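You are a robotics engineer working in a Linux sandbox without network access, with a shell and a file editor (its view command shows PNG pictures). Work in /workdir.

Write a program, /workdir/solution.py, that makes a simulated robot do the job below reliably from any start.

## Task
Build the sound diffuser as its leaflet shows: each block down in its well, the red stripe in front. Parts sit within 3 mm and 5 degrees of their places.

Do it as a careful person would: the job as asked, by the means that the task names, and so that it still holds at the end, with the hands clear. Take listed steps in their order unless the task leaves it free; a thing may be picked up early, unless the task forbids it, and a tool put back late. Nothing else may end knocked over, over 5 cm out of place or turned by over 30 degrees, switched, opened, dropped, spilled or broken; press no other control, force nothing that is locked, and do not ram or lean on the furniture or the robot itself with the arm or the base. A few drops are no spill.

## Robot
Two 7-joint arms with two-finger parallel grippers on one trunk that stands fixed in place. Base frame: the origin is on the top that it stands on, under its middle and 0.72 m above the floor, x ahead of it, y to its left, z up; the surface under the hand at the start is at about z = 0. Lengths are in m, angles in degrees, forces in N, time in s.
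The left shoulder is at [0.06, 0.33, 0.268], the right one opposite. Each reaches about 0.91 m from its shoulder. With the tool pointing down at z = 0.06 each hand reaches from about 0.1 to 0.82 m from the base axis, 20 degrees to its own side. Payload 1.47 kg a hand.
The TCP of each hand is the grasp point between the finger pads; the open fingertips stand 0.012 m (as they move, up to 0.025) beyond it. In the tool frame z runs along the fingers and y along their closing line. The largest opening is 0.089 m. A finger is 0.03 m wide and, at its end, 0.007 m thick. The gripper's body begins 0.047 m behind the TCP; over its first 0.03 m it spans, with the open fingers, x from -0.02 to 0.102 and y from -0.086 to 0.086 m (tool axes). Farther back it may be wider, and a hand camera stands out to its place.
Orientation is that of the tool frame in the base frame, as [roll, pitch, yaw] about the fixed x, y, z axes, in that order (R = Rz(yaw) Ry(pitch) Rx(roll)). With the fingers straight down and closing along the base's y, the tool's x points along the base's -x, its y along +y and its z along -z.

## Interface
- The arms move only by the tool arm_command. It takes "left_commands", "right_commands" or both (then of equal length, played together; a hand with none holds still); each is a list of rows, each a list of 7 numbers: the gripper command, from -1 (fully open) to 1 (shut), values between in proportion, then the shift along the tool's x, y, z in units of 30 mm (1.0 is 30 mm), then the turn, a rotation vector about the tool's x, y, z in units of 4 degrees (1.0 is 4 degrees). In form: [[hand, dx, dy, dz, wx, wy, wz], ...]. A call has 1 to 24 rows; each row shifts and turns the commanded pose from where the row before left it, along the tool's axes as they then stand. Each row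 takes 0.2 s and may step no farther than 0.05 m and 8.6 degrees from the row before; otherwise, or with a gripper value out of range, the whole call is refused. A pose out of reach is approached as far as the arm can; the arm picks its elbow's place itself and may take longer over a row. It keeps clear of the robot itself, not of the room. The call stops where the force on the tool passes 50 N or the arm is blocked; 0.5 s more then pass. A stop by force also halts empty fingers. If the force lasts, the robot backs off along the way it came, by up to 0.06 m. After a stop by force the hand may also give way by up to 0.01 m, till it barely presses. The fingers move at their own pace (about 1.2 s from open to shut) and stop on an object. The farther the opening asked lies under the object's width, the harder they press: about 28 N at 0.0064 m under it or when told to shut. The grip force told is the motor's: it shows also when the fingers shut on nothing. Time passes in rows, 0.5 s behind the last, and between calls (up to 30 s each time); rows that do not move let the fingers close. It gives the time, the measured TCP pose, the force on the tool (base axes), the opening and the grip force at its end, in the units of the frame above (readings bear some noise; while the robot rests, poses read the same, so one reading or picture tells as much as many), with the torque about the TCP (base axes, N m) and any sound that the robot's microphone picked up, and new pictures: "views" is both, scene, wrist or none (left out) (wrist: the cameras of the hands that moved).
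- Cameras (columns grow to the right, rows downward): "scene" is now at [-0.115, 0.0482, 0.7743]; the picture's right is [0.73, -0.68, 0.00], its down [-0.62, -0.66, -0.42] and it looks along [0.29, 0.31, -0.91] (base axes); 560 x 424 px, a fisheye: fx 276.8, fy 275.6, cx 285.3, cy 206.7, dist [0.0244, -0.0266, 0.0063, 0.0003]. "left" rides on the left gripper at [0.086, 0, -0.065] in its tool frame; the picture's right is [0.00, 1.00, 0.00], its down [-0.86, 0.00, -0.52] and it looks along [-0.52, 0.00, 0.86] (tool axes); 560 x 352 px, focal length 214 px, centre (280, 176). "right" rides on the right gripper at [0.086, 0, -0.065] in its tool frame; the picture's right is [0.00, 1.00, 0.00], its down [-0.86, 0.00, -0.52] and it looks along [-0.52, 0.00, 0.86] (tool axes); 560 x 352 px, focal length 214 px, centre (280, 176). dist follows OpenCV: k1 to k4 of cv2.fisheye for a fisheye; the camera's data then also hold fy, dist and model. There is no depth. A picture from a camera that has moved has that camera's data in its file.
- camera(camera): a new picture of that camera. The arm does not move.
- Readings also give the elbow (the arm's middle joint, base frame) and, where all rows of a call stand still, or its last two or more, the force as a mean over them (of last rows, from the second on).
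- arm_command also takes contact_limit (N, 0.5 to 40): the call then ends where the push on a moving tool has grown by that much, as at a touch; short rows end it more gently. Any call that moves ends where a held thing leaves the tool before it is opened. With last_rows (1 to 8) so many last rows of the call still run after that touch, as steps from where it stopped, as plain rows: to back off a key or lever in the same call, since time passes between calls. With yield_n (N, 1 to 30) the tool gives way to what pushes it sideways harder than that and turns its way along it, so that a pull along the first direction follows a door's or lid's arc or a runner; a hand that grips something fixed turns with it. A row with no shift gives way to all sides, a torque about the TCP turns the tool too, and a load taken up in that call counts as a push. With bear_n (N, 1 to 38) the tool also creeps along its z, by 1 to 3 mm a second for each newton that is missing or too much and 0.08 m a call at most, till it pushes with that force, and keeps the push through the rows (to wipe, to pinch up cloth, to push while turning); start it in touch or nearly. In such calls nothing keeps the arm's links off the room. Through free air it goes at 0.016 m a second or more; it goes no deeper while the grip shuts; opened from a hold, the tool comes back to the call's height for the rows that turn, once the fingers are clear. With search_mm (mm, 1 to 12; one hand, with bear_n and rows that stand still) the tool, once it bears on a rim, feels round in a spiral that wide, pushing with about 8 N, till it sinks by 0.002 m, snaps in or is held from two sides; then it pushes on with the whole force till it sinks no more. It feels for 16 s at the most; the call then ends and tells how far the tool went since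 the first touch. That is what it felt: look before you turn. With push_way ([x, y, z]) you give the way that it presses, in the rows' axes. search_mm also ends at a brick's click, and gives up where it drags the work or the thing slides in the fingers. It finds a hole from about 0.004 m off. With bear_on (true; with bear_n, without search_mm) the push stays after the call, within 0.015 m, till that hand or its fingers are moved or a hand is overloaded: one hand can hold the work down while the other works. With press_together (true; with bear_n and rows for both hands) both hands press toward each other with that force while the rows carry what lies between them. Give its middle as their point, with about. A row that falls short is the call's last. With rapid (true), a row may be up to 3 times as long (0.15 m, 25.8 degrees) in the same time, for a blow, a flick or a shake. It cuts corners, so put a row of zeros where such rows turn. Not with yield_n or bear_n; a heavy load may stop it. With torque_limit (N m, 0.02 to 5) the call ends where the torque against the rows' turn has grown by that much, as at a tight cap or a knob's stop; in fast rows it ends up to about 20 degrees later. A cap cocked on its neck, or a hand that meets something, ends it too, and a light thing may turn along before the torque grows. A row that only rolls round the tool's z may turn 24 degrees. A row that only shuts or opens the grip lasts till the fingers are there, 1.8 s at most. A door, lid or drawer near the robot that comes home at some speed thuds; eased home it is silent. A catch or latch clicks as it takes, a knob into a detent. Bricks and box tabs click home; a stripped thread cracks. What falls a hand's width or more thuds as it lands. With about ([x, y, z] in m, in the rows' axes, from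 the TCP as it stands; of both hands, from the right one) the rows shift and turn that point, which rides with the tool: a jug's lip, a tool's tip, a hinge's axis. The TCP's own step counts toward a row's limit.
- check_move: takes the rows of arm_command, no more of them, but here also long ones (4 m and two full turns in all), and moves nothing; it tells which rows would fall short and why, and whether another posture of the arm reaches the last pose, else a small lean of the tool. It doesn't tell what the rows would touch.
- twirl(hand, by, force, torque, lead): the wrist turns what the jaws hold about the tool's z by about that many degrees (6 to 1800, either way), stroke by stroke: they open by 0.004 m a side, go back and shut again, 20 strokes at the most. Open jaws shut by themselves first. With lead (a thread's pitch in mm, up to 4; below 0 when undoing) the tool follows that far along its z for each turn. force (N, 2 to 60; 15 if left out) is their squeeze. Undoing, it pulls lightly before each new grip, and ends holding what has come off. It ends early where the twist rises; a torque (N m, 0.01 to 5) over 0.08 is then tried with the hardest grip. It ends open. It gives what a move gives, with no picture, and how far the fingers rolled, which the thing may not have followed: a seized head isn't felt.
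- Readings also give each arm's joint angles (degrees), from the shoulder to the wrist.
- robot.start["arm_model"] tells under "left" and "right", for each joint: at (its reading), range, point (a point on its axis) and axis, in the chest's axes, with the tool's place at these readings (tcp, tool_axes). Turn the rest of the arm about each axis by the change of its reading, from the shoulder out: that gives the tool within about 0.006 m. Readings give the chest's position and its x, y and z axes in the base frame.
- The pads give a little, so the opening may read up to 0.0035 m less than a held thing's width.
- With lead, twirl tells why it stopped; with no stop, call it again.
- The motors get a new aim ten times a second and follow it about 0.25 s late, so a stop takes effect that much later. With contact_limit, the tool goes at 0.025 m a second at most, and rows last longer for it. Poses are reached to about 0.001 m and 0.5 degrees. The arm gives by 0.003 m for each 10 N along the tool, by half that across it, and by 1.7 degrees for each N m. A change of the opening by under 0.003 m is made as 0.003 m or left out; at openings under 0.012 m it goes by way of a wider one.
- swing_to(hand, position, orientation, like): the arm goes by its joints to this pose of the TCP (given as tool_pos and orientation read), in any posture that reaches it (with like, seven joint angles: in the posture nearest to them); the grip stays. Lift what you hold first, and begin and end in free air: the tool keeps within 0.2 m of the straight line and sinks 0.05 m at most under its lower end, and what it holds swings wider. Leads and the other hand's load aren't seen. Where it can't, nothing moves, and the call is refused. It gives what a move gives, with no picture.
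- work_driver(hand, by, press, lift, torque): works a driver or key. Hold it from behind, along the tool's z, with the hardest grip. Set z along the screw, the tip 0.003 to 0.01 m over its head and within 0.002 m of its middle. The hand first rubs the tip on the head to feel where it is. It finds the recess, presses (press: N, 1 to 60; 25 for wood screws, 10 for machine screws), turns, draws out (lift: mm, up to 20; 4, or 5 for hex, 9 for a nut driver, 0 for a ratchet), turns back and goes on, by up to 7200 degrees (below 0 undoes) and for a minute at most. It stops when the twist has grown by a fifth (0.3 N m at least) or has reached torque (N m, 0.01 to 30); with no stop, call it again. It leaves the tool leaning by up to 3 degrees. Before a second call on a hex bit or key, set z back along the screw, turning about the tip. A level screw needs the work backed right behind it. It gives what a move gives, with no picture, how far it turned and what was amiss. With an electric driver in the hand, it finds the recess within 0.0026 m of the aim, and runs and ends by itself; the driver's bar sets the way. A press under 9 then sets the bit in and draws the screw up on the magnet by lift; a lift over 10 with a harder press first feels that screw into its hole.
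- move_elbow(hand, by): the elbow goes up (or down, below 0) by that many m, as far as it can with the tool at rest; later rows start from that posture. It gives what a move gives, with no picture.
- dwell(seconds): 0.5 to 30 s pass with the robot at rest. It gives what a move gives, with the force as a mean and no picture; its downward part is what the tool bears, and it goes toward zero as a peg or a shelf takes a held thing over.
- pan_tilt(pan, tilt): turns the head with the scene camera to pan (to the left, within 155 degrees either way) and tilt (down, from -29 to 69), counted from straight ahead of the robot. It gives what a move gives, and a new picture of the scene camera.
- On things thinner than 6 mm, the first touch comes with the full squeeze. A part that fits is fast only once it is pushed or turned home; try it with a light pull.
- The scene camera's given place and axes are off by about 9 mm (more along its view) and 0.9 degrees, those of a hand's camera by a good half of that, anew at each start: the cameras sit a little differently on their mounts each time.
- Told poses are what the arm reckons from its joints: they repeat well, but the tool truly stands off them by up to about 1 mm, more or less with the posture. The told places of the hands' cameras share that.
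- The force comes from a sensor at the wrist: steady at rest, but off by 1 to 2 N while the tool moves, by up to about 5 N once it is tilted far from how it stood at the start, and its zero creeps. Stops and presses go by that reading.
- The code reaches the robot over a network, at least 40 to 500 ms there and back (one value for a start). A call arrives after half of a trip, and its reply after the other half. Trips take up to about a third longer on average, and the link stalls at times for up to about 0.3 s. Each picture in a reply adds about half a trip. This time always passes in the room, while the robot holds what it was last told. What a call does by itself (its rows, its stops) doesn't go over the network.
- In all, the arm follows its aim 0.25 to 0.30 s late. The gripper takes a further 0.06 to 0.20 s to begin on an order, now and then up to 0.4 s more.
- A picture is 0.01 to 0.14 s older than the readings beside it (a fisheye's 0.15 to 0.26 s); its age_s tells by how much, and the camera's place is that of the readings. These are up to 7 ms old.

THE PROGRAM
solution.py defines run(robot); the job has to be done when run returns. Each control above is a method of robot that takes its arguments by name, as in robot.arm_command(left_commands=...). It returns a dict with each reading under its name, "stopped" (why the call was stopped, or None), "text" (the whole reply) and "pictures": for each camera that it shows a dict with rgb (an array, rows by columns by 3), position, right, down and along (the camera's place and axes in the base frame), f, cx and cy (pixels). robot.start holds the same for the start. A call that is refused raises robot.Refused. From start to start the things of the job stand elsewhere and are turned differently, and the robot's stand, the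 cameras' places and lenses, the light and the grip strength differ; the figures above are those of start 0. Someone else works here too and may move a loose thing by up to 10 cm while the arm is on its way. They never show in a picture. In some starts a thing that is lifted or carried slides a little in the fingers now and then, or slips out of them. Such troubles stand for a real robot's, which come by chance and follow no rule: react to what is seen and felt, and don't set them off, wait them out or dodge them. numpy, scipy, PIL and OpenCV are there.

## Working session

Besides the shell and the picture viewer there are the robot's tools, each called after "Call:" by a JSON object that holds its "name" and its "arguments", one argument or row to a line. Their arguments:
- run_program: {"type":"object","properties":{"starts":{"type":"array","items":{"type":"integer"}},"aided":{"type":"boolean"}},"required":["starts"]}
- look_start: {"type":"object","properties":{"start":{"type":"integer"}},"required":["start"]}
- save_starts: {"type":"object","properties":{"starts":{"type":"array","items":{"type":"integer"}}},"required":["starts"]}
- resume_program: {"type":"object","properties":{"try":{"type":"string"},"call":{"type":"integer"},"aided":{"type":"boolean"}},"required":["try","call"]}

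Start 0 reads:
time_s: 0.0
left_tool_pos: [0.3945, 0.5053, 0.2993]
left_orientation: [-180.0, 0.0, -180.0]
left_contact_force: [0.0, 0.0, 0.0]
left_torque: [0.0, 0.0, 0.0]
left_opening: 0.0887
left_grasp_force: 0.0
left_joint angles: [-40.6, -20.1, 11.0, 124.9, 3.9, 74.8, 148.8]
left_elbow: [0.0271, 0.2877, 0.5611]
right_tool_pos: [0.4538, 0.089, 0.2589]
right_orientation: [180.0, 0.0, -179.9]
right_contact_force: [0.0, 0.0, 0.0]
right_torque: [0.0, 0.0, 0.0]
right_opening: 0.0887
right_grasp_force: 0.1
right_joint angles: [43.9, 19.8, 3.5, 86.3, -1.2, 73.9, -132.5]
right_elbow: [0.1651, -0.225, 0.5261]
chest position: [-0.0, 0.0001, 0.2678]
chest axes: [[1.0, 0.0, 0.0], [0.0, 1.0, 0.0], [0.0, 0.0, 1.0]]
head pan, tilt: [46.9, 65.1]
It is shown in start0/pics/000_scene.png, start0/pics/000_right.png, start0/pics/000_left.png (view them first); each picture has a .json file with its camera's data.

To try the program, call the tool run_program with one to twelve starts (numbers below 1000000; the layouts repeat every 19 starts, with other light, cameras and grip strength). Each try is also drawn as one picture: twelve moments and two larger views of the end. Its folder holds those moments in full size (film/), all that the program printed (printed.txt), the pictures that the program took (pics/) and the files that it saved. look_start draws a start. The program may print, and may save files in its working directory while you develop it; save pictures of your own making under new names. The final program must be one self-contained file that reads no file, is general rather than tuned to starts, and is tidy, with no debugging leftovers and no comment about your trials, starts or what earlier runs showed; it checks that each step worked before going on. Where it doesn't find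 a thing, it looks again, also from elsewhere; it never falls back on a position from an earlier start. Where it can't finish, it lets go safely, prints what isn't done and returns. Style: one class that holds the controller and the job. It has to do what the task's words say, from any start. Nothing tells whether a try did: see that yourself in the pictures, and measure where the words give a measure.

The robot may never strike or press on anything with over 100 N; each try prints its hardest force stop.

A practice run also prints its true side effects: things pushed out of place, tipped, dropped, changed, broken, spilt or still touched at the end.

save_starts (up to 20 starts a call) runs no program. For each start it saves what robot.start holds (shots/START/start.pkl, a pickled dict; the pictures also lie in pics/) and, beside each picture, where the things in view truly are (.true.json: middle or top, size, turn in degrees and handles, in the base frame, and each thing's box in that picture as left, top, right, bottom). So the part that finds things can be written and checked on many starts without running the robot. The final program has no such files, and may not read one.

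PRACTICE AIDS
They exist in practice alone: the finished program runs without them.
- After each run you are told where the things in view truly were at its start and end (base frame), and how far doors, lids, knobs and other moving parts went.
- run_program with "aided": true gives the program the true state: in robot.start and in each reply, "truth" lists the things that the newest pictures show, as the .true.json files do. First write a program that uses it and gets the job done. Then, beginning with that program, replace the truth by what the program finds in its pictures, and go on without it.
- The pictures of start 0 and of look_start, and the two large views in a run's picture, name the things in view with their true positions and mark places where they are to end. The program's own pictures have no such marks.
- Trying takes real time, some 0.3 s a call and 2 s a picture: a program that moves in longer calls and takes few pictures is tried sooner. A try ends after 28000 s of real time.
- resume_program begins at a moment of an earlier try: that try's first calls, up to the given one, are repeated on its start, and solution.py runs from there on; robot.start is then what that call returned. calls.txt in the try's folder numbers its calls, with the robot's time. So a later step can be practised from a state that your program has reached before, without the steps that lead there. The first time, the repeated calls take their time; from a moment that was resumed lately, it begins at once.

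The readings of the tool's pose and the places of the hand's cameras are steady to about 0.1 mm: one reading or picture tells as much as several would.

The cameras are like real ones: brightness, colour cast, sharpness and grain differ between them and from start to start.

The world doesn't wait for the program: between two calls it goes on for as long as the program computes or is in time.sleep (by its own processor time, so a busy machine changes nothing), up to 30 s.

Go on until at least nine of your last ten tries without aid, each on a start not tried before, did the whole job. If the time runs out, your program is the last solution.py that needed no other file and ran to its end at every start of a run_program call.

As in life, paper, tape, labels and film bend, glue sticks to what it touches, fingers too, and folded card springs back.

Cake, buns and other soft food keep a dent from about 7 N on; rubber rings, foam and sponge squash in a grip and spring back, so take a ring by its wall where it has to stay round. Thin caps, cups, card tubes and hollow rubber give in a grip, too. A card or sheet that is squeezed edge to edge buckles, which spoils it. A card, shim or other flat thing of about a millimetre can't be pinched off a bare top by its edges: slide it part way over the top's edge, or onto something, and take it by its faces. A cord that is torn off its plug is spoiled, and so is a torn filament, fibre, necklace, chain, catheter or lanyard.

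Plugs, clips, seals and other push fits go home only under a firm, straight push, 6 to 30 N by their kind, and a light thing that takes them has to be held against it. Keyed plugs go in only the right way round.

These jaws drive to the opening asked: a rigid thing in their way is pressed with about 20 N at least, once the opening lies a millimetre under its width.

```bash
cd /workdir; ls -laR . | head -60; cat start0/pics/*.json; nproc; free -g; python3 -c "import cv2, scipy, numpy; print(cv2.__version__, scipy.__version__, numpy.__version__)"
```

```text
.:
total 16
drwxr-xr-x  4 agent agent 4096 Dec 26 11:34 .
drwxr-xr-x 22 root  root  4096 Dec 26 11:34 ..
drwxr-xr-x  2 agent agent 4096 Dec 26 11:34 pics
drwxr-xr-x  3 agent agent 4096 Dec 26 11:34 start0

./pics:
total 8
drwxr-xr-x 2 agent agent 4096 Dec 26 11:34 .
drwxr-xr-x 4 agent agent 4096 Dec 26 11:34 ..

./start0:
total 12
drwxr-xr-x 3 agent agent 4096 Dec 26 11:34 .
drwxr-xr-x 4 agent agent 4096 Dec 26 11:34 ..
drwxr-xr-x 2 agent agent 4096 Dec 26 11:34 pics

./start0/pics:
total 1056
drwxr-xr-x 2 agent agent   4096 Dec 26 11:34 .
drwxr-xr-x 3 agent agent   4096 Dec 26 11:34 ..
-rw-r--r-- 1 agent agent    195 Jan  1  1970 000_left.json
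-rw-r--r-- 1 agent agent 321932 Jan  1  1970 000_left.png
-rw-r--r-- 1 agent agent    192 Jan  1  1970 000_right.json
-rw-r--r-- 1 agent agent 323938 Jan  1  1970 000_right.png
-rw-r--r-- 1 agent agent    273 Jan  1  1970 000_scene.json
-rw-r--r-- 1 agent agent 406819 Jan  1  1970 000_scene.png
{"position": [0.3084, 0.5049, 0.3642], "right": [-0.0009, 1.0, 0.0004], "down": [0.8553, 0.0005, 0.5183], "along": [0.5183, 0.0008, -0.8553], "f": 213.8, "cx": 280.0, "cy": 176.0, "age_s": 0.036}{"position": [0.3672, 0.088, 0.3237], "right": [-0.0025, 1.0, -0.0], "down": [0.8554, 0.0022, 0.5179], "along": [0.5179, 0.0013, -0.8554], "f": 213.8, "cx": 280.0, "cy": 176.0, "age_s": 0.036}{"position": [-0.115, 0.0482, 0.7743], "right": [0.7303, -0.6831, 0.0], "down": [-0.6194, -0.6623, -0.4216], "along": [0.288, 0.3079, -0.9068], "f": 276.8, "cx": 285.3, "cy": 206.7, "fy": 275.6, "dist": [0.0244, -0.0266, 0.0063, 0.0003], "model": "fisheye", "age_s": 0.234}2
               total        used        free      shared  buff/cache   available
Mem:               3           0           3           0           0           3
Swap:              0           0           0
4.12.0 1.16.1 2.3.5
```

View /workdir/start0/pics/000_scene.png

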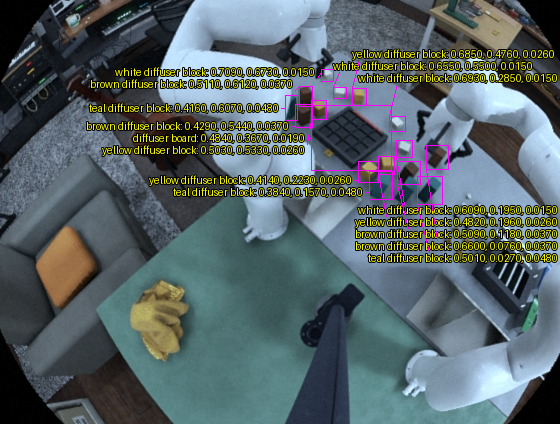

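View /workdir/start0/pics/000_right.png

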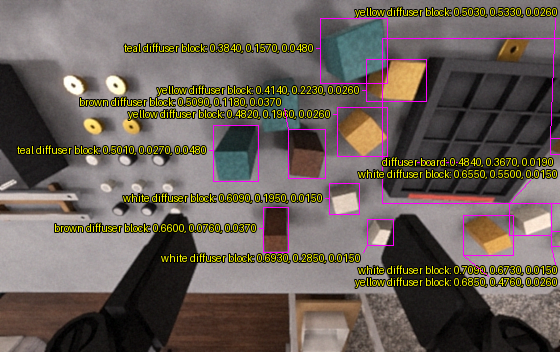

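View /workdir/start0/pics/000_left.png

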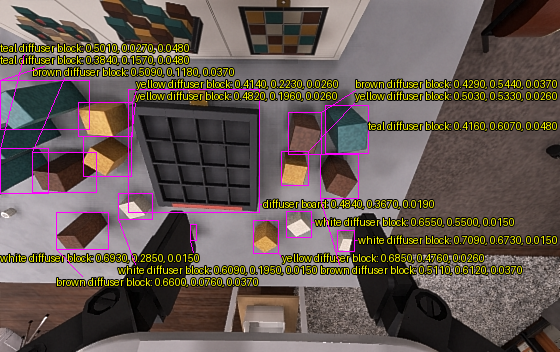

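Call:
{"name": "save_starts", "arguments": {
  "starts": [0,1,2,3,4,5,6,7,8,9,10,11,12,13,14,15,16,17,18]
}}

```text
shots/0: start.pkl, pics/000_scene.true.json, pics/000_right.true.json, pics/000_left.true.json
shots/1: start.pkl, pics/000_scene.true.json, pics/000_right.true.json, pics/000_left.true.json
shots/2: start.pkl, pics/000_scene.true.json, pics/000_right.true.json, pics/000_left.true.json
shots/3: start.pkl, pics/000_scene.true.json, pics/000_right.true.json, pics/000_left.true.json
shots/4: start.pkl, pics/000_scene.true.json, pics/000_right.true.json, pics/000_left.true.json
shots/5: start.pkl, pics/000_scene.true.json, pics/000_right.true.json, pics/000_left.true.json
shots/6: start.pkl, pics/000_scene.true.json, pics/000_right.true.json, pics/000_left.true.json
shots/7: start.pkl, pics/000_scene.true.json, pics/000_right.true.json, pics/000_left.true.json
shots/8: start.pkl, pics/000_scene.true.json, pics/000_right.true.json, pics/000_left.true.json
shots/9: start.pkl, pics/000_scene.true.json, pics/000_right.true.json, pics/000_left.true.json
shots/10: start.pkl, pics/000_scene.true.json, pics/000_right.true.json, pics/000_left.true.json
shots/11: start.pkl, pics/000_scene.true.json, pics/000_right.true.json, pics/000_left.true.json
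shots/12: start.pkl, pics/000_scene.true.json, pics/000_right.true.json, pics/000_left.true.json
shots/13: start.pkl, pics/000_scene.true.json, pics/000_right.true.json, pics/000_left.true.json
shots/14: start.pkl, pics/000_scene.true.json, pics/000_right.true.json, pics/000_left.true.json
shots/15: start.pkl, pics/000_scene.true.json, pics/000_right.true.json, pics/000_left.true.json
shots/16: start.pkl, pics/000_scene.true.json, pics/000_right.true.json, pics/000_left.true.json
shots/17: start.pkl, pics/000_scene.true.json, pics/000_right.true.json, pics/000_left.true.json
shots/18: start.pkl, pics/000_scene.true.json, pics/000_right.true.json, pics/000_left.true.json
```

Call:
{"name": "look_start", "arguments": {
  "start": 1
}}

```text
time_s: 0.0
left_tool_pos: [0.4072, 0.4943, 0.2699]
left_orientation: [-180.0, 0.0, -180.0]
left_contact_force: [0.0, 0.0, 0.0]
left_torque: [0.0, 0.0, 0.0]
left_opening: 0.0888
left_grasp_force: 0.1
left_joint angles: [-39.8, -18.3, 12.8, 128.1, 4.3, 69.9, 150.9]
left_elbow: [0.034, 0.2929, 0.5619]
right_tool_pos: [0.3907, 0.0291, 0.3563]
right_orientation: [-179.9, 0.0, 179.9]
right_contact_force: [0.0, 0.0, 0.0]
right_torque: [0.0, 0.0, 0.0]
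right_opening: 0.0888
right_grasp_force: 0.0
right_joint angles: [43.1, 2.3, 4.4, 93.2, -0.2, 84.6, -132.4]
right_elbow: [0.1042, -0.2828, 0.5589]
chest position: [-0.0, -0.0, 0.268]
chest axes: [[1.0, 0.0, 0.0], [0.0, 1.0, 0.0], [0.0, 0.0, 1.0]]
head pan, tilt: [4.0, 59.0]
pictures: runs/002_start1/pics/000_scene.png, runs/002_start1/pics/000_right.png, runs/002_start1/pics/000_left.png
```

```bash
cd /workdir; ls -R shots/0 runs; cat shots/0/pics/000_left.true.json; echo; python3 -c "
import pickle
d=pickle.load(open('shots/0/start.pkl','rb'))
for k,v in d.items():
    if k=='pictures':
        for c,p in v.items(): print(c,{a:(b if a!='rgb' else b.shape) for a,b in p.items()})
    else: print(k,repr(v))
"
```

```text
runs:
002_start1

runs/002_start1:
pics

runs/002_start1/pics:
000_left.json
000_left.png
000_right.json
000_right.png
000_scene.json
000_scene.png

shots/0:
pics
start.pkl

shots/0/pics:
000_left.json
000_left.png
000_left.true.json
000_right.json
000_right.png
000_right.true.json
000_scene.json
000_scene.png
000_scene.true.json
{"time_s": 0.0, "things": [{"name": "diffuser board", "centre": [0.484, 0.367, 0.019], "size": [0.2, 0.224, 0.038], "yaw": 87.0, "tilt": 0, "foot_top_z": [0.0, 0.038], "box": [128, 89, 259, 212]}, {"name": "white diffuser block", "centre": [0.693, 0.285, 0.015], "size": [0.04, 0.04, 0.03], "yaw": 169.0, "tilt": 0, "foot_top_z": [0.0, 0.03], "box": [190, 224, 196, 240]}, {"name": "white diffuser block", "centre": [0.655, 0.55, 0.015], "size": [0.04, 0.04, 0.03], "yaw": 127.0, "tilt": 0, "foot_top_z": [0.0, 0.03], "box": [286, 211, 311, 237]}, {"name": "white diffuser block", "centre": [0.609, 0.195, 0.015], "size": [0.04, 0.04, 0.03], "yaw": 108.0, "tilt": 0, "foot_top_z": [0.0, 0.03], "box": [118, 193, 152, 219]}, {"name": "white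 diffuser block", "centre": [0.709, 0.673, 0.015], "size": [0.04, 0.04, 0.03], "yaw": 85.0, "tilt": 0, "foot_top_z": [0.0, 0.03], "box": [337, 230, 354, 251]}, {"name": "yellow diffuser block", "centre": [0.482, 0.196, 0.026], "size": [0.04, 0.04, 0.052], "yaw": 46.0, "tilt": 0, "foot_top_z": [0.0, 0.052], "box": [83, 136, 131, 176]}, {"name": "yellow diffuser block", "centre": [0.685, 0.476, 0.026], "size": [0.04, 0.04, 0.052], "yaw": -49.0, "tilt": 0, "foot_top_z": [0.0, 0.052], "box": [253, 220, 278, 253]}, {"name": "yellow diffuser block", "centre": [0.414, 0.223, 0.026], "size": [0.04, 0.04, 0.052], "yaw": 86.0, "tilt": 0, "foot_top_z": [0.0, 0.052], "box": [78, 102, 132, 136]}, {"name": "yellow diffuser block", "centre": [0.503, 0.533, 0.026], "size": [0.04, 0.04, 0.052], "yaw": 81.0, "tilt": 0, "foot_top_z": [0.0, 0.052], "box": [281, 151, 308, 185]}, {"name": "brown diffuser block", "centre": [0.509, 0.118, 0.037], "size": [0.04, 0.04, 0.074], "yaw": 83.0, "tilt": 0, "foot_top_z": [0.0, 0.074], "box": [32, 152, 96, 192]}, {"name": "brown diffuser block", "centre": [0.429, 0.544, 0.037], "size": [0.04, 0.04, 0.074], "yaw": 79.0, "tilt": 0, "foot_top_z": [0.0, 0.074], "box": [288, 112, 321, 154]}, {"name": "brown diffuser block", "centre": [0.66, 0.076, 0.037], "size": [0.04, 0.04, 0.074], "yaw": 92.0, "tilt": 0, "foot_top_z": [0.0, 0.074], "box": [56, 212, 108, 249]}, {"name": "brown diffuser block", "centre": [0.511, 0.612, 0.037], "size": [0.04, 0.04, 0.074], "yaw": 68.0, "tilt": 0, "foot_top_z": [0.0, 0.074], "box": [320, 154, 358, 198]}, {"name": "teal diffuser block", "centre": [0.384, 0.157, 0.048], "size": [0.04, 0.04, 0.096], "yaw": 110.0, "tilt": 0, "foot_top_z": [0.0, 0.096], "box": [0, 80, 89, 129]}, {"name": "teal diffuser block", "centre": [0.501, 0.027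, 0.048], "size": [0.04, 0.04, 0.096], "yaw": 91.0, "tilt": 0, "foot_top_z": [0.0, 0.096], "box": [0, 148, 48, 193]}, {"name": "teal diffuser block", "centre": [0.416, 0.607, 0.048], "size": [0.04, 0.04, 0.096], "yaw": 100.0, "tilt": 0, "foot_top_z": [0.0, 0.096], "box": [325, 105, 368, 153]}]}
stopped None
text 'time_s: 0.0\nleft_tool_pos: [0.3945, 0.5053, 0.2993]\nleft_orientation: [-180.0, 0.0, -180.0]\nleft_contact_force: [0.0, 0.0, 0.0]\nleft_torque: [0.0, 0.0, 0.0]\nleft_opening: 0.0887\nleft_grasp_force: 0.0\nleft_joint angles: [-40.6, -20.1, 11.0, 124.9, 3.9, 74.8, 148.8]\nleft_elbow: [0.0271, 0.2877, 0.5611]\nright_tool_pos: [0.4538, 0.089, 0.2589]\nright_orientation: [180.0, 0.0, -179.9]\nright_contact_force: [0.0, 0.0, 0.0]\nright_torque: [0.0, 0.0, 0.0]\nright_opening: 0.0887\nright_grasp_force: 0.1\nright_joint angles: [43.9, 19.8, 3.5, 86.3, -1.2, 73.9, -132.5]\nright_elbow: [0.1651, -0.225, 0.5261]\nchest position: [-0.0, 0.0001, 0.2678]\nchest axes: [[1.0, 0.0, 0.0], [0.0, 1.0, 0.0], [0.0, 0.0, 1.0]]\nhead pan, tilt: [46.9, 65.1]'
time_s 0.0
left_tool_pos [0.3945, 0.5053, 0.2993]
left_orientation [-180.0, 0.0, -180.0]
left_contact_force [0.0, 0.0, 0.0]
left_torque [0.0, 0.0, 0.0]
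left_opening 0.0887
left_grasp_force 0.0
left_joint angles [-40.6, -20.1, 11.0, 124.9, 3.9, 74.8, 148.8]
left_elbow [0.0271, 0.2877, 0.5611]
right_tool_pos [0.4538, 0.089, 0.2589]
right_orientation [180.0, 0.0, -179.9]
right_contact_force [0.0, 0.0, 0.0]
right_torque [0.0, 0.0, 0.0]
right_opening 0.0887
right_grasp_force 0.1
right_joint angles [43.9, 19.8, 3.5, 86.3, -1.2, 73.9, -132.5]
right_elbow [0.1651, -0.225, 0.5261]
chest position [-0.0, 0.0001, 0.2678]
chest axes [[1.0, 0.0, 0.0], [0.0, 1.0, 0.0], [0.0, 0.0, 1.0]]
head pan, tilt [46.9, 65.1]
scene {'position': array([-0.115 ,  0.0482,  0.7743]), 'right': array([ 0.7303, -0.6831,  0.    ]), 'down': array([-0.6194, -0.6623, -0.4216]), 'along': array([ 0.288 ,  0.3079, -0.9068]), 'f': 276.8, 'cx': 285.3, 'cy': 206.7, 'fy': 275.6, 'dist': array([ 0.0244, -0.0266,  0.0063,  0.0003]), 'model': 'fisheye', 'age_s': 0.234, 'rgb': (424, 560, 3)}
right {'position': array([0.3672, 0.088 , 0.3237]), 'right': array([-0.0025,  1.    , -0.    ]), 'down': array([0.8554, 0.0022, 0.5179]), 'along': array([ 0.5179,  0.0013, -0.8554]), 'f': 213.8, 'cx': 280.0, 'cy': 176.0, 'age_s': 0.036, 'rgb': (352, 560, 3)}
left {'position': array([0.3084, 0.5049, 0.3642]), 'right': array([-9.e-04,  1.e+00,  4.e-04]), 'down': array([8.553e-01, 5.000e-04, 5.183e-01]), 'along': array([ 5.183e-01,  8.000e-04, -8.553e-01]), 'f': 213.8, 'cx': 280.0, 'cy': 176.0, 'age_s': 0.036, 'rgb': (352, 560, 3)}
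arm_model {'left': {'at': [-40.59, -20.11, 11.03, 124.93, 3.89, 74.85, 148.76], 'range': [[-175.0, 175.0], [-116.0, 118.0], [-175.0, 175.0], [-3.0, 181.0], [-175.0, 175.0], [-95.0, 178.0], [-175.0, 175.0]], 'point': [[0.06, 0.33, 0.0], [0.06, 0.33, 0.0], [-0.0165, 0.2644, 0.2752], [0.0268, 0.2883, 0.2929], [0.3294, 0.4657, 0.2782], [0.3294, 0.4657, 0.2782], [0.3945, 0.5052, 0.1812]], 'axis': [[0.0, 0.0, -1.0], [-0.6507, 0.7594, 0.0], [0.2611, 0.2238, -0.939], [-0.5022, 0.8622, 0.0658], [-0.8254, -0.5007, 0.2609], [-0.5186, 0.855, 0.0003], [-0.0003, -0.0006, 1.0]], 'slides': [False, False, False, False, False, False, False], 'tcp': [0.3945, 0.5053, 0.0314], 'tool_axes': [[-1.0, 0.0, -0.0003], [0.0, 1.0, 0.0006], [0.0003, 0.0006, -1.0]]}, 'right': {'at': [43.91, 19.76, 3.53, 86.35, -1.25, 73.94, -132.52], 'range': [[-175.0, 175.0], [-116.0, 118.0], [-175.0, 175.0], [-3.0, 181.0], [-175.0, 175.0], [-95.0, 178.0], [-175.0, 175.0]], 'point': [[0.06, -0.33, 0.0], [0.06, -0.33, 0.0], [0.1314, -0.2613, 0.2758], [0.1646, -0.2248, 0.2581], [0.4024, 0.0328, 0.2377], [0.4024, 0.0328, 0.2377], [0.4537, 0.0889, 0.1407]], 'axis': [[0.0, 0.0, 1.0], [-0.6935, 0.7204, 0.0], [0.2435, 0.2344, 0.9411], [-0.7339, 0.6789, 0.0208], [0.6483, 0.7093, -0.2768], [-0.7381, 0.6747, -0.0001], [0.0, -0.0001, -1.0]], 'slides': [False, False, False, False, False, False, False], 'tcp': [0.4537, 0.0889, -0.0091], 'tool_axes': [[-1.0, -0.0017, 0.0], [-0.0017, 1.0, -0.0001], [0.0, -0.0001, -1.0]]}}
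```

View /workdir/runs/002_start1/pics/000_scene.png

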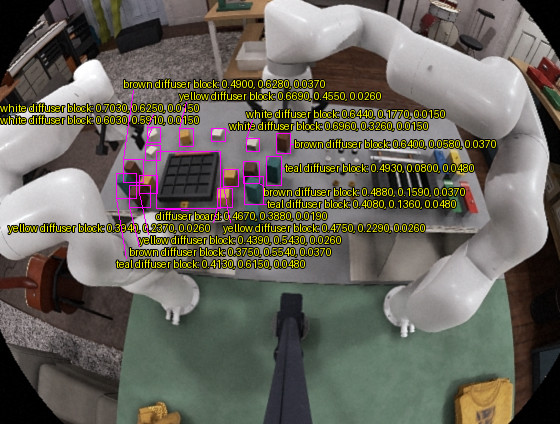

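View /workdir/runs/002_start1/pics/000_left.png

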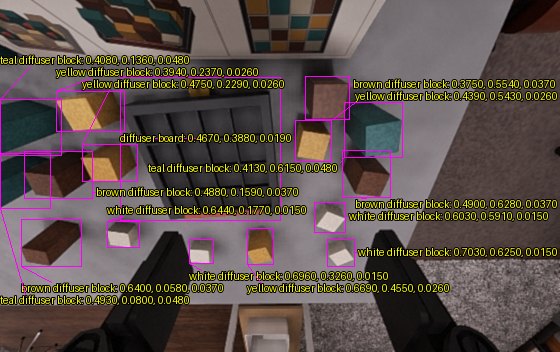

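```bash
cd /workdir; mkdir -p tmp; cat > tools_mont.py <<'E'
import sys, cv2, numpy as np
def mont(files, cols, scale, out):
    ims=[cv2.imread(f) for f in files]
    h=max(i.shape[0] for i in ims); w=max(i.shape[1] for i in ims)
    rows=(len(ims)+cols-1)//cols
    M=np.zeros((rows*h,cols*w,3),np.uint8)
    for k,i in enumerate(ims):
        i=i.copy()
        cv2.putText(i,'/'.join(files[k].split('/')[1:2]+files[k].split('/')[-1:]),(3,12),0,0.4,(0,255,0),1)
        M[k//cols*h:k//cols*h+i.shape[0],k%cols*w:k%cols*w+i.shape[1]]=i
    M=cv2.resize(M,None,fx=scale,fy=scale,interpolation=cv2.INTER_CUBIC if scale>1 else cv2.INTER_AREA)
    cv2.imwrite(out,M)
if __name__=='__main__':
    mont(sys.argv[4:],int(sys.argv[2]),float(sys.argv[3]),sys.argv[1])
E
python3 tools_mont.py tmp/a.png 1 2.5 shots/0/pics/000_left.png
python3 tools_mont.py tmp/b.png 3 1 shots/{1..9}/pics/000_left.png
python3 tools_mont.py tmp/c.png 3 1 shots/{10..18}/pics/000_left.png
python3 - <<'E'
import json,pickle
for s in range(19):
    T={}
    for c in ['scene','left','right']:
        for t in json.load(open(f'shots/{s}/pics/000_{c}.true.json'))['things']:
            T[(t['name'],tuple(t['centre']))]=t
    d=pickle.load(open(f'shots/{s}/start.pkl','rb'))
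    from collections import Counter
    b=[t for t in T.values() if 'board' in t['name']]
    xs=[t['centre'][0] for t in T.values()]; ys=[t['centre'][1] for t in T.values()]
    print(s,dict(Counter(k[0].split()[0]+str(T[k]['size'][2]) for k in T)),b[0]['centre'],b[0]['yaw'],b[0]['size'],min(xs),max(xs),min(ys),max(ys),d['left_tool_pos'],d['right_tool_pos'])
E
```

```text
0 {'diffuser0.038': 1, 'white0.03': 4, 'yellow0.052': 4, 'brown0.074': 4, 'teal0.096': 3} [0.484, 0.367, 0.019] 87.0 [0.2, 0.224, 0.038] 0.384 0.709 0.027 0.673 [0.3945, 0.5053, 0.2993] [0.4538, 0.089, 0.2589]
1 {'diffuser0.038': 1, 'white0.03': 4, 'yellow0.052': 4, 'brown0.074': 4, 'teal0.096': 3} [0.467, 0.388, 0.019] 94.0 [0.2, 0.224, 0.038] 0.375 0.703 0.058 0.628 [0.4072, 0.4943, 0.2699] [0.3907, 0.0291, 0.3563]
2 {'diffuser0.038': 1, 'white0.03': 4, 'yellow0.052': 4, 'brown0.074': 4, 'teal0.096': 3} [0.52, 0.382, 0.019] 88.0 [0.2, 0.224, 0.038] 0.364 0.656 0.045 0.696 [0.341, 0.4104, 0.3418] [0.3877, 0.0535, 0.3507]
3 {'diffuser0.038': 1, 'white0.03': 4, 'yellow0.052': 4, 'brown0.074': 4, 'teal0.096': 3} [0.477, 0.369, 0.019] 86.0 [0.2, 0.224, 0.038] 0.377 0.69 0.081 0.647 [0.3748, 0.4984, 0.275] [0.5294, 0.0072, 0.271]
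4 {'diffuser0.038': 1, 'white0.03': 4, 'yellow0.052': 4, 'brown0.074': 4, 'teal0.096': 3} [0.458, 0.38, 0.019] 90.0 [0.2, 0.224, 0.038] 0.397 0.684 0.031 0.671 [0.4302, 0.4769, 0.334] [0.3862, 0.0657, 0.3546]
5 {'diffuser0.038': 1, 'white0.03': 4, 'yellow0.052': 4, 'brown0.074': 4, 'teal0.096': 3} [0.505, 0.386, 0.019] 83.0 [0.2, 0.224, 0.038] 0.401 0.69 0.02 0.685 [0.4327, 0.4899, 0.2583] [0.505, 0.0112, 0.2699]
6 {'diffuser0.038': 1, 'white0.03': 4, 'yellow0.052': 4, 'brown0.074': 4, 'teal0.096': 3} [0.383, -0.44, 0.019] -94.0 [0.2, 0.224, 0.038] 0.174 0.467 -0.703 -0.072 [0.4881, -0.0755, 0.2277] [0.0687, -0.7304, 0.3294]
7 {'diffuser0.038': 1, 'white0.03': 4, 'yellow0.052': 4, 'brown0.074': 4, 'teal0.096': 3} [0.342, -0.362, 0.019] -89.0 [0.2, 0.224, 0.038] 0.139 0.48 -0.638 -0.091 [0.4603, -0.0456, 0.2574] [0.0684, -0.7302, 0.29]
8 {'diffuser0.038': 1, 'white0.03': 4, 'yellow0.052': 4, 'brown0.074': 4, 'teal0.096': 3} [0.483, 0.362, 0.019] 91.0 [0.2, 0.224, 0.038] 0.325 0.697 0.028 0.69 [0.3705, 0.5226, 0.3092] [0.4618, 0.0287, 0.3288]
9 {'diffuser0.038': 1, 'white0.03': 4, 'yellow0.052': 4, 'brown0.074': 4, 'teal0.096': 3} [0.623, 0.377, 0.019] -88.0 [0.2, 0.224, 0.038] 0.344 0.657 0.077 0.712 [0.2978, 0.4348, 0.2873] [0.4582, 0.0653, 0.2544]
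10 {'diffuser0.038': 1, 'white0.03': 4, 'yellow0.052': 4, 'brown0.074': 4, 'teal0.096': 3} [0.506, 0.365, 0.019] -92.0 [0.2, 0.224, 0.038] 0.348 0.687 0.071 0.655 [0.4126, 0.4901, 0.2634] [0.3901, 0.0384, 0.3356]
11 {'diffuser0.038': 1, 'white0.03': 4, 'yellow0.052': 4, 'brown0.074': 4, 'teal0.096': 3} [0.475, 0.362, 0.019] 90.0 [0.2, 0.224, 0.038] 0.39 0.716 0.007 0.717 [0.3901, 0.4474, 0.3497] [0.3875, 0.0592, 0.3172]
12 {'diffuser0.038': 1, 'white0.03': 4, 'yellow0.052': 4, 'brown0.074': 4, 'teal0.096': 3} [0.337, -0.421, 0.019] -87.0 [0.2, 0.224, 0.038] 0.185 0.503 -0.696 -0.132 [0.4556, -0.0802, 0.2867] [0.0683, -0.7303, 0.2834]
13 {'diffuser0.038': 1, 'white0.03': 4, 'yellow0.052': 4, 'brown0.074': 4, 'teal0.096': 3} [0.476, 0.375, 0.019] 93.0 [0.2, 0.224, 0.038] 0.378 0.689 0.026 0.698 [0.3608, 0.5299, 0.332] [0.4557, 0.0813, 0.2578]
14 {'diffuser0.038': 1, 'white0.03': 4, 'yellow0.052': 4, 'brown0.074': 4, 'teal0.096': 3} [0.458, 0.38, 0.019] 90.0 [0.2, 0.224, 0.038] 0.382 0.672 0.066 0.685 [0.3346, 0.3672, 0.3489] [0.455, 0.0845, 0.2781]
15 {'diffuser0.038': 1, 'white0.03': 4, 'yellow0.052': 4, 'brown0.074': 4, 'teal0.096': 3} [0.489, 0.389, 0.019] 94.0 [0.2, 0.224, 0.038] 0.395 0.69 0.046 0.705 [0.4022, 0.5248, 0.3301] [0.3874, 0.0583, 0.2853]
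16 {'diffuser0.038': 1, 'white0.03': 4, 'yellow0.052': 4, 'brown0.074': 4, 'teal0.096': 3} [0.369, -0.432, 0.019] -91.0 [0.2, 0.224, 0.038] 0.166 0.464 -0.779 -0.09 [0.3899, -0.0317, 0.3299] [0.068, -0.7305, 0.3061]
17 {'diffuser0.038': 1, 'white0.03': 4, 'yellow0.052': 4, 'brown0.074': 4, 'teal0.096': 3} [0.47, 0.389, 0.019] 89.0 [0.2, 0.224, 0.038] 0.401 0.703 0.054 0.723 [0.4321, 0.4729, 0.3113] [0.4625, 0.0162, 0.3031]
18 {'diffuser0.038': 1, 'white0.03': 4, 'yellow0.052': 4, 'brown0.074': 4, 'teal0.096': 3} [0.498, 0.393, 0.019] -90.0 [0.2, 0.224, 0.038] 0.403 0.683 0.036 0.729 [0.3633, 0.5063, 0.3434] [0.4628, 0.0005, 0.3299]
```

View /workdir/tmp/a.png

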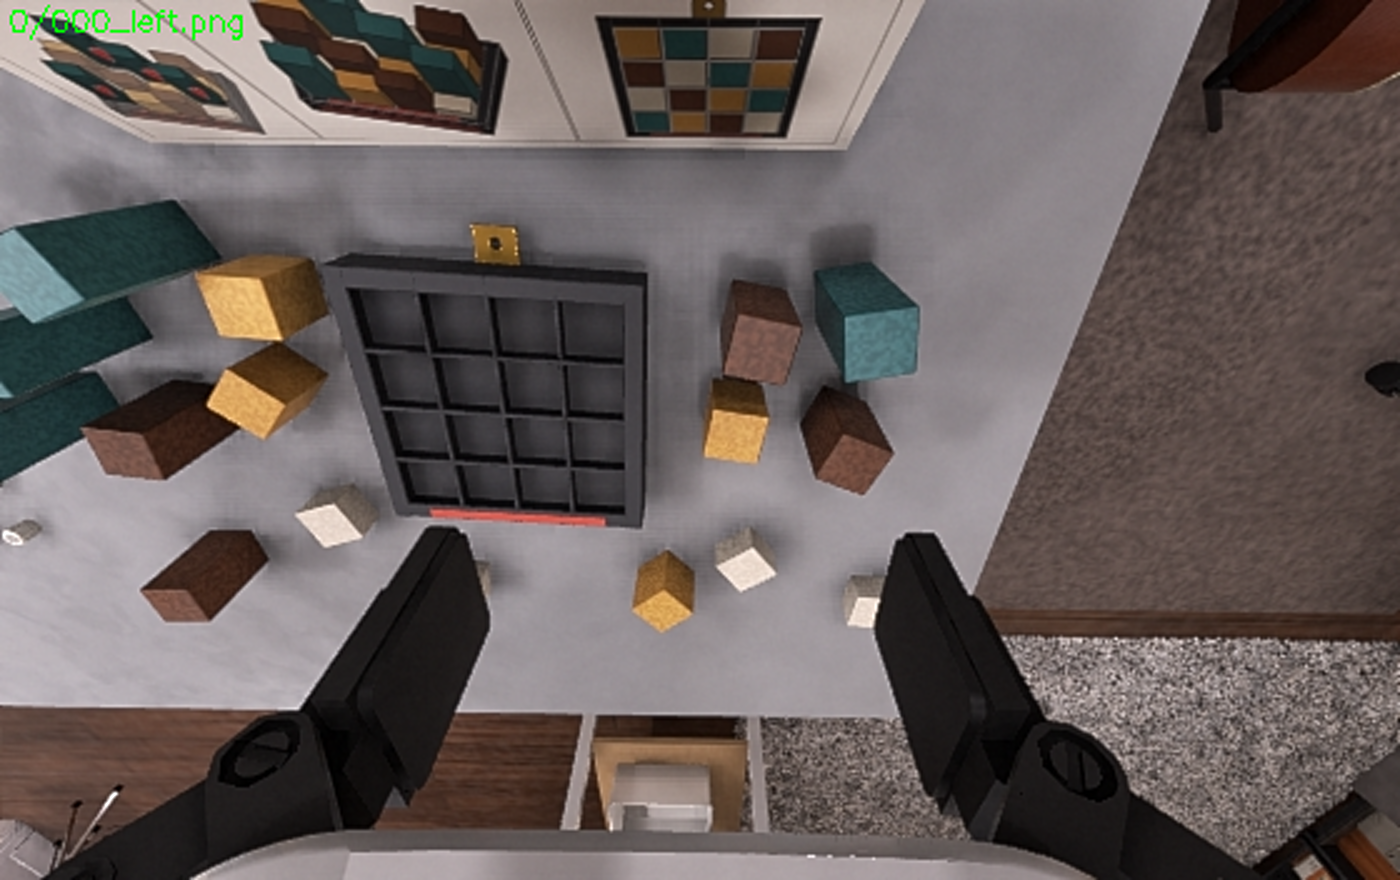

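View /workdir/tmp/b.png

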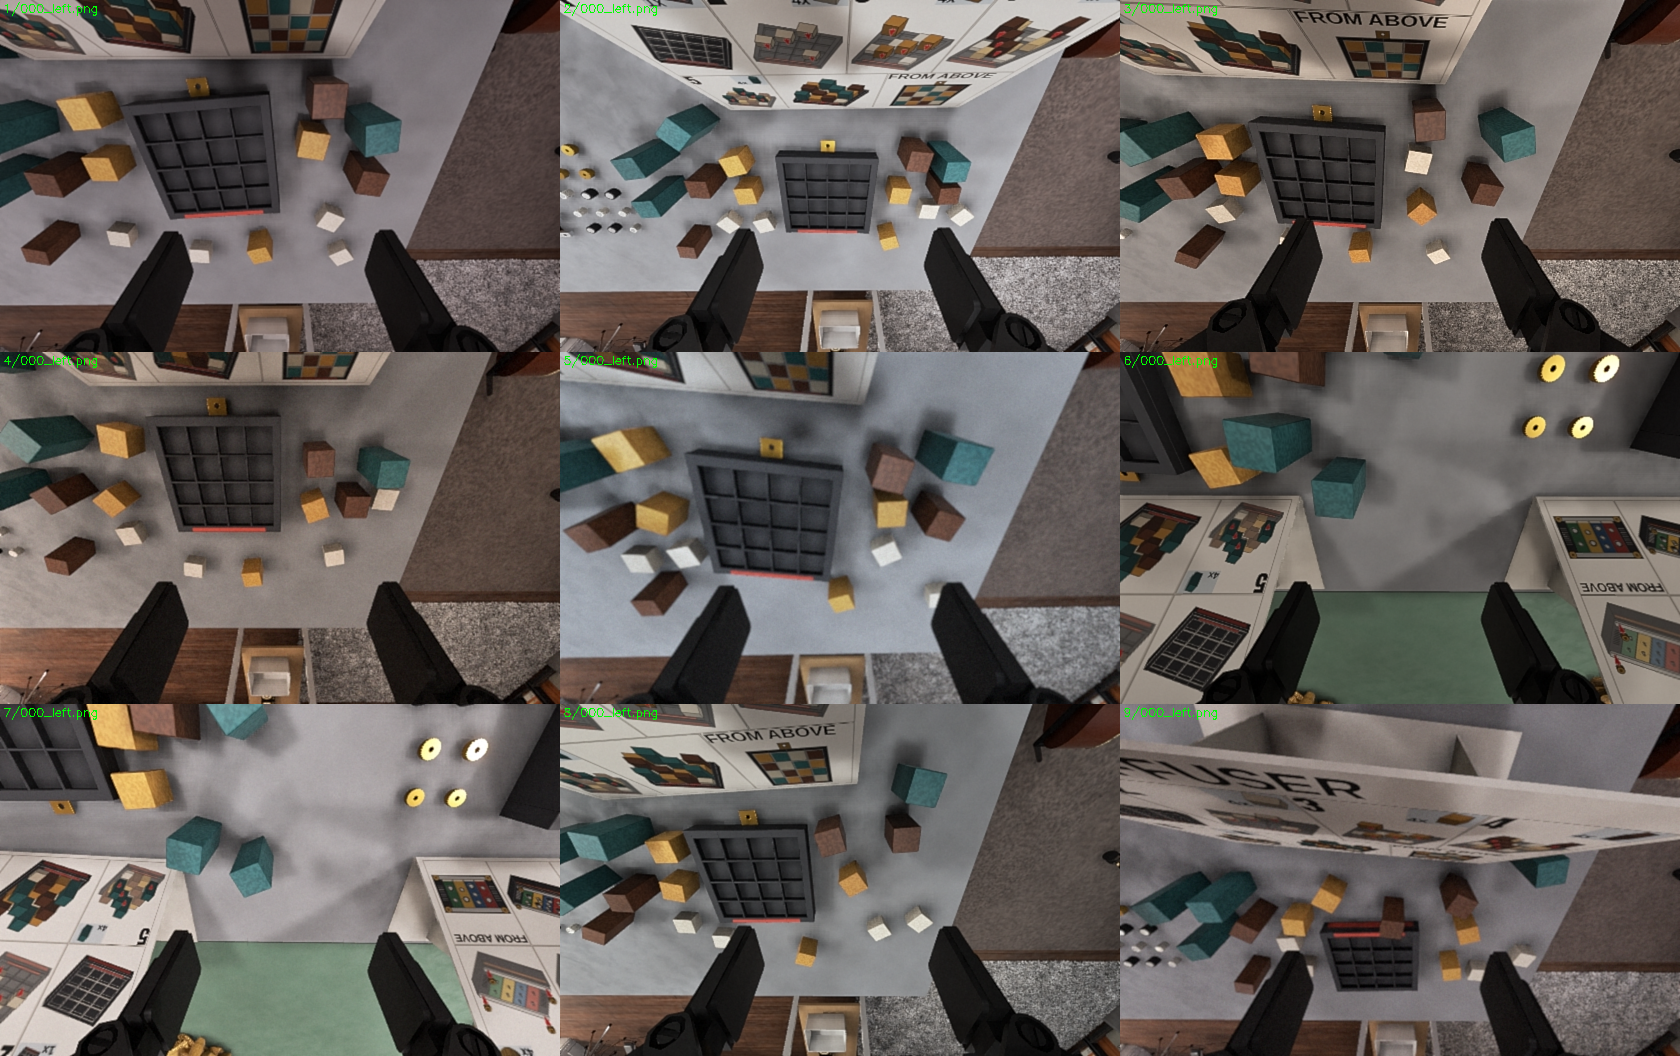

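View /workdir/tmp/c.png

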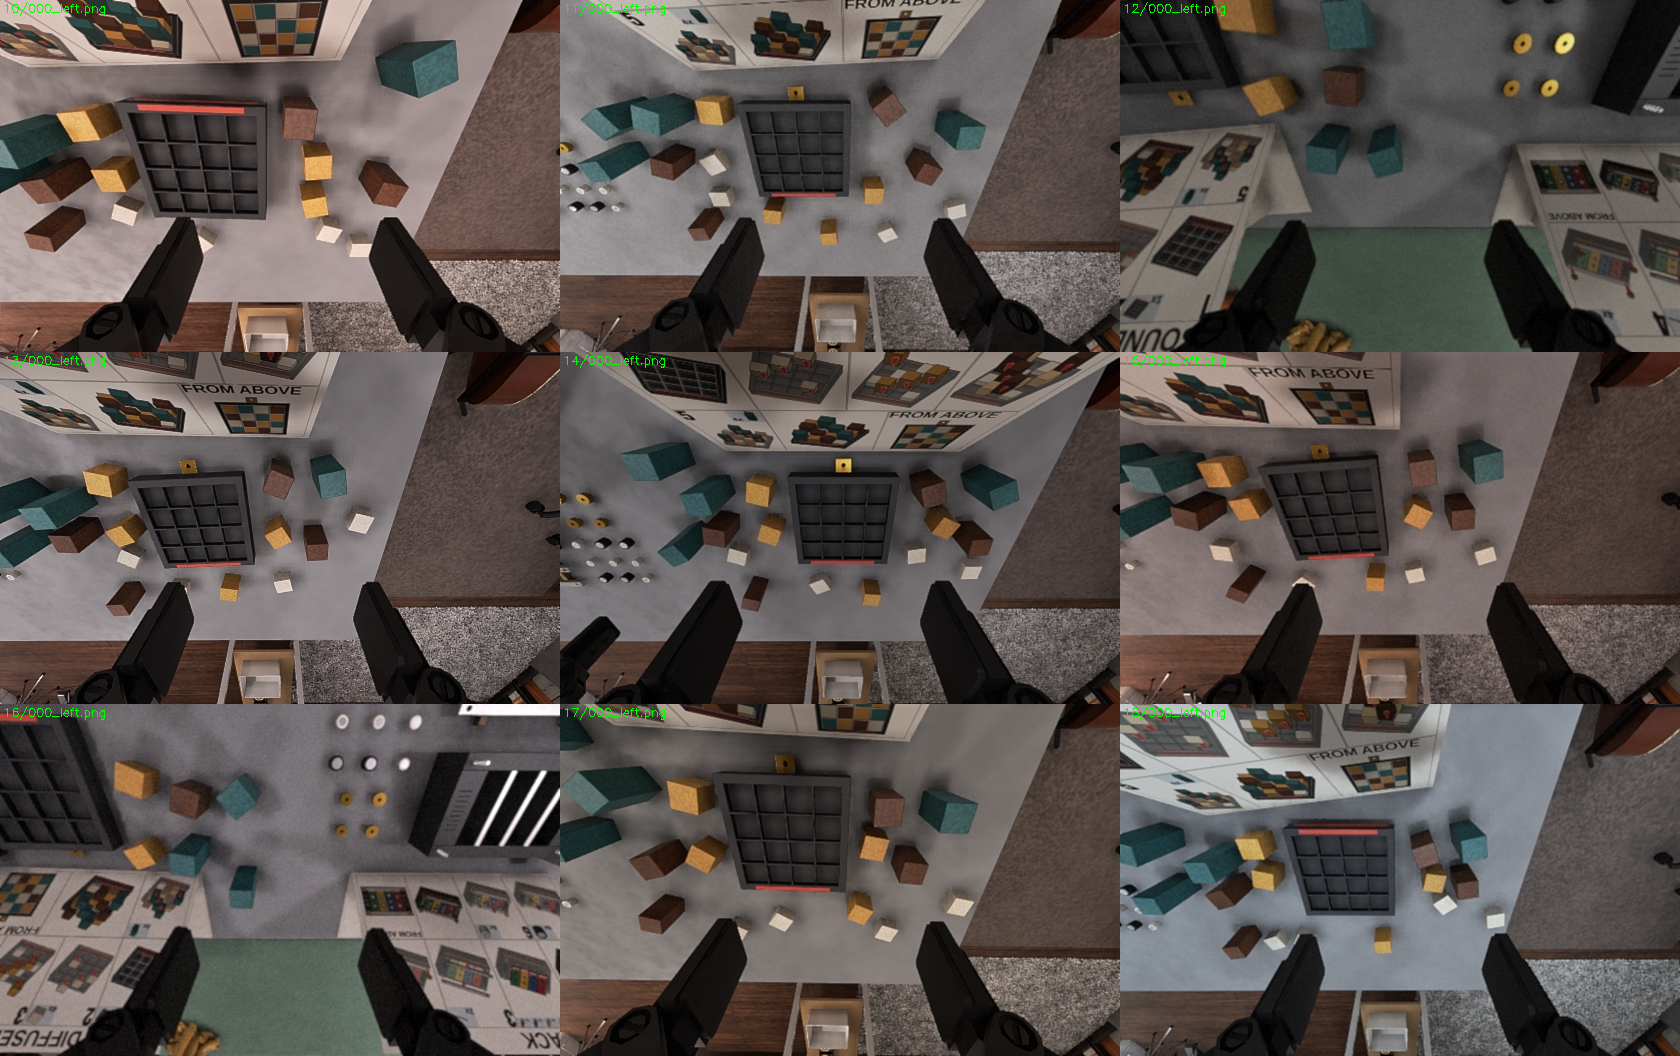

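```bash
cd /workdir; python3 tools_mont.py tmp/d.png 3 1 shots/{0..8}/pics/000_scene.png
python3 tools_mont.py tmp/e.png 3 1 shots/{9..18}/pics/000_scene.png
python3 tools_mont.py tmp/f.png 3 1 shots/{2,6,7,9,10,12,16,18,11}/pics/000_right.png
```

```text
(no output)
```

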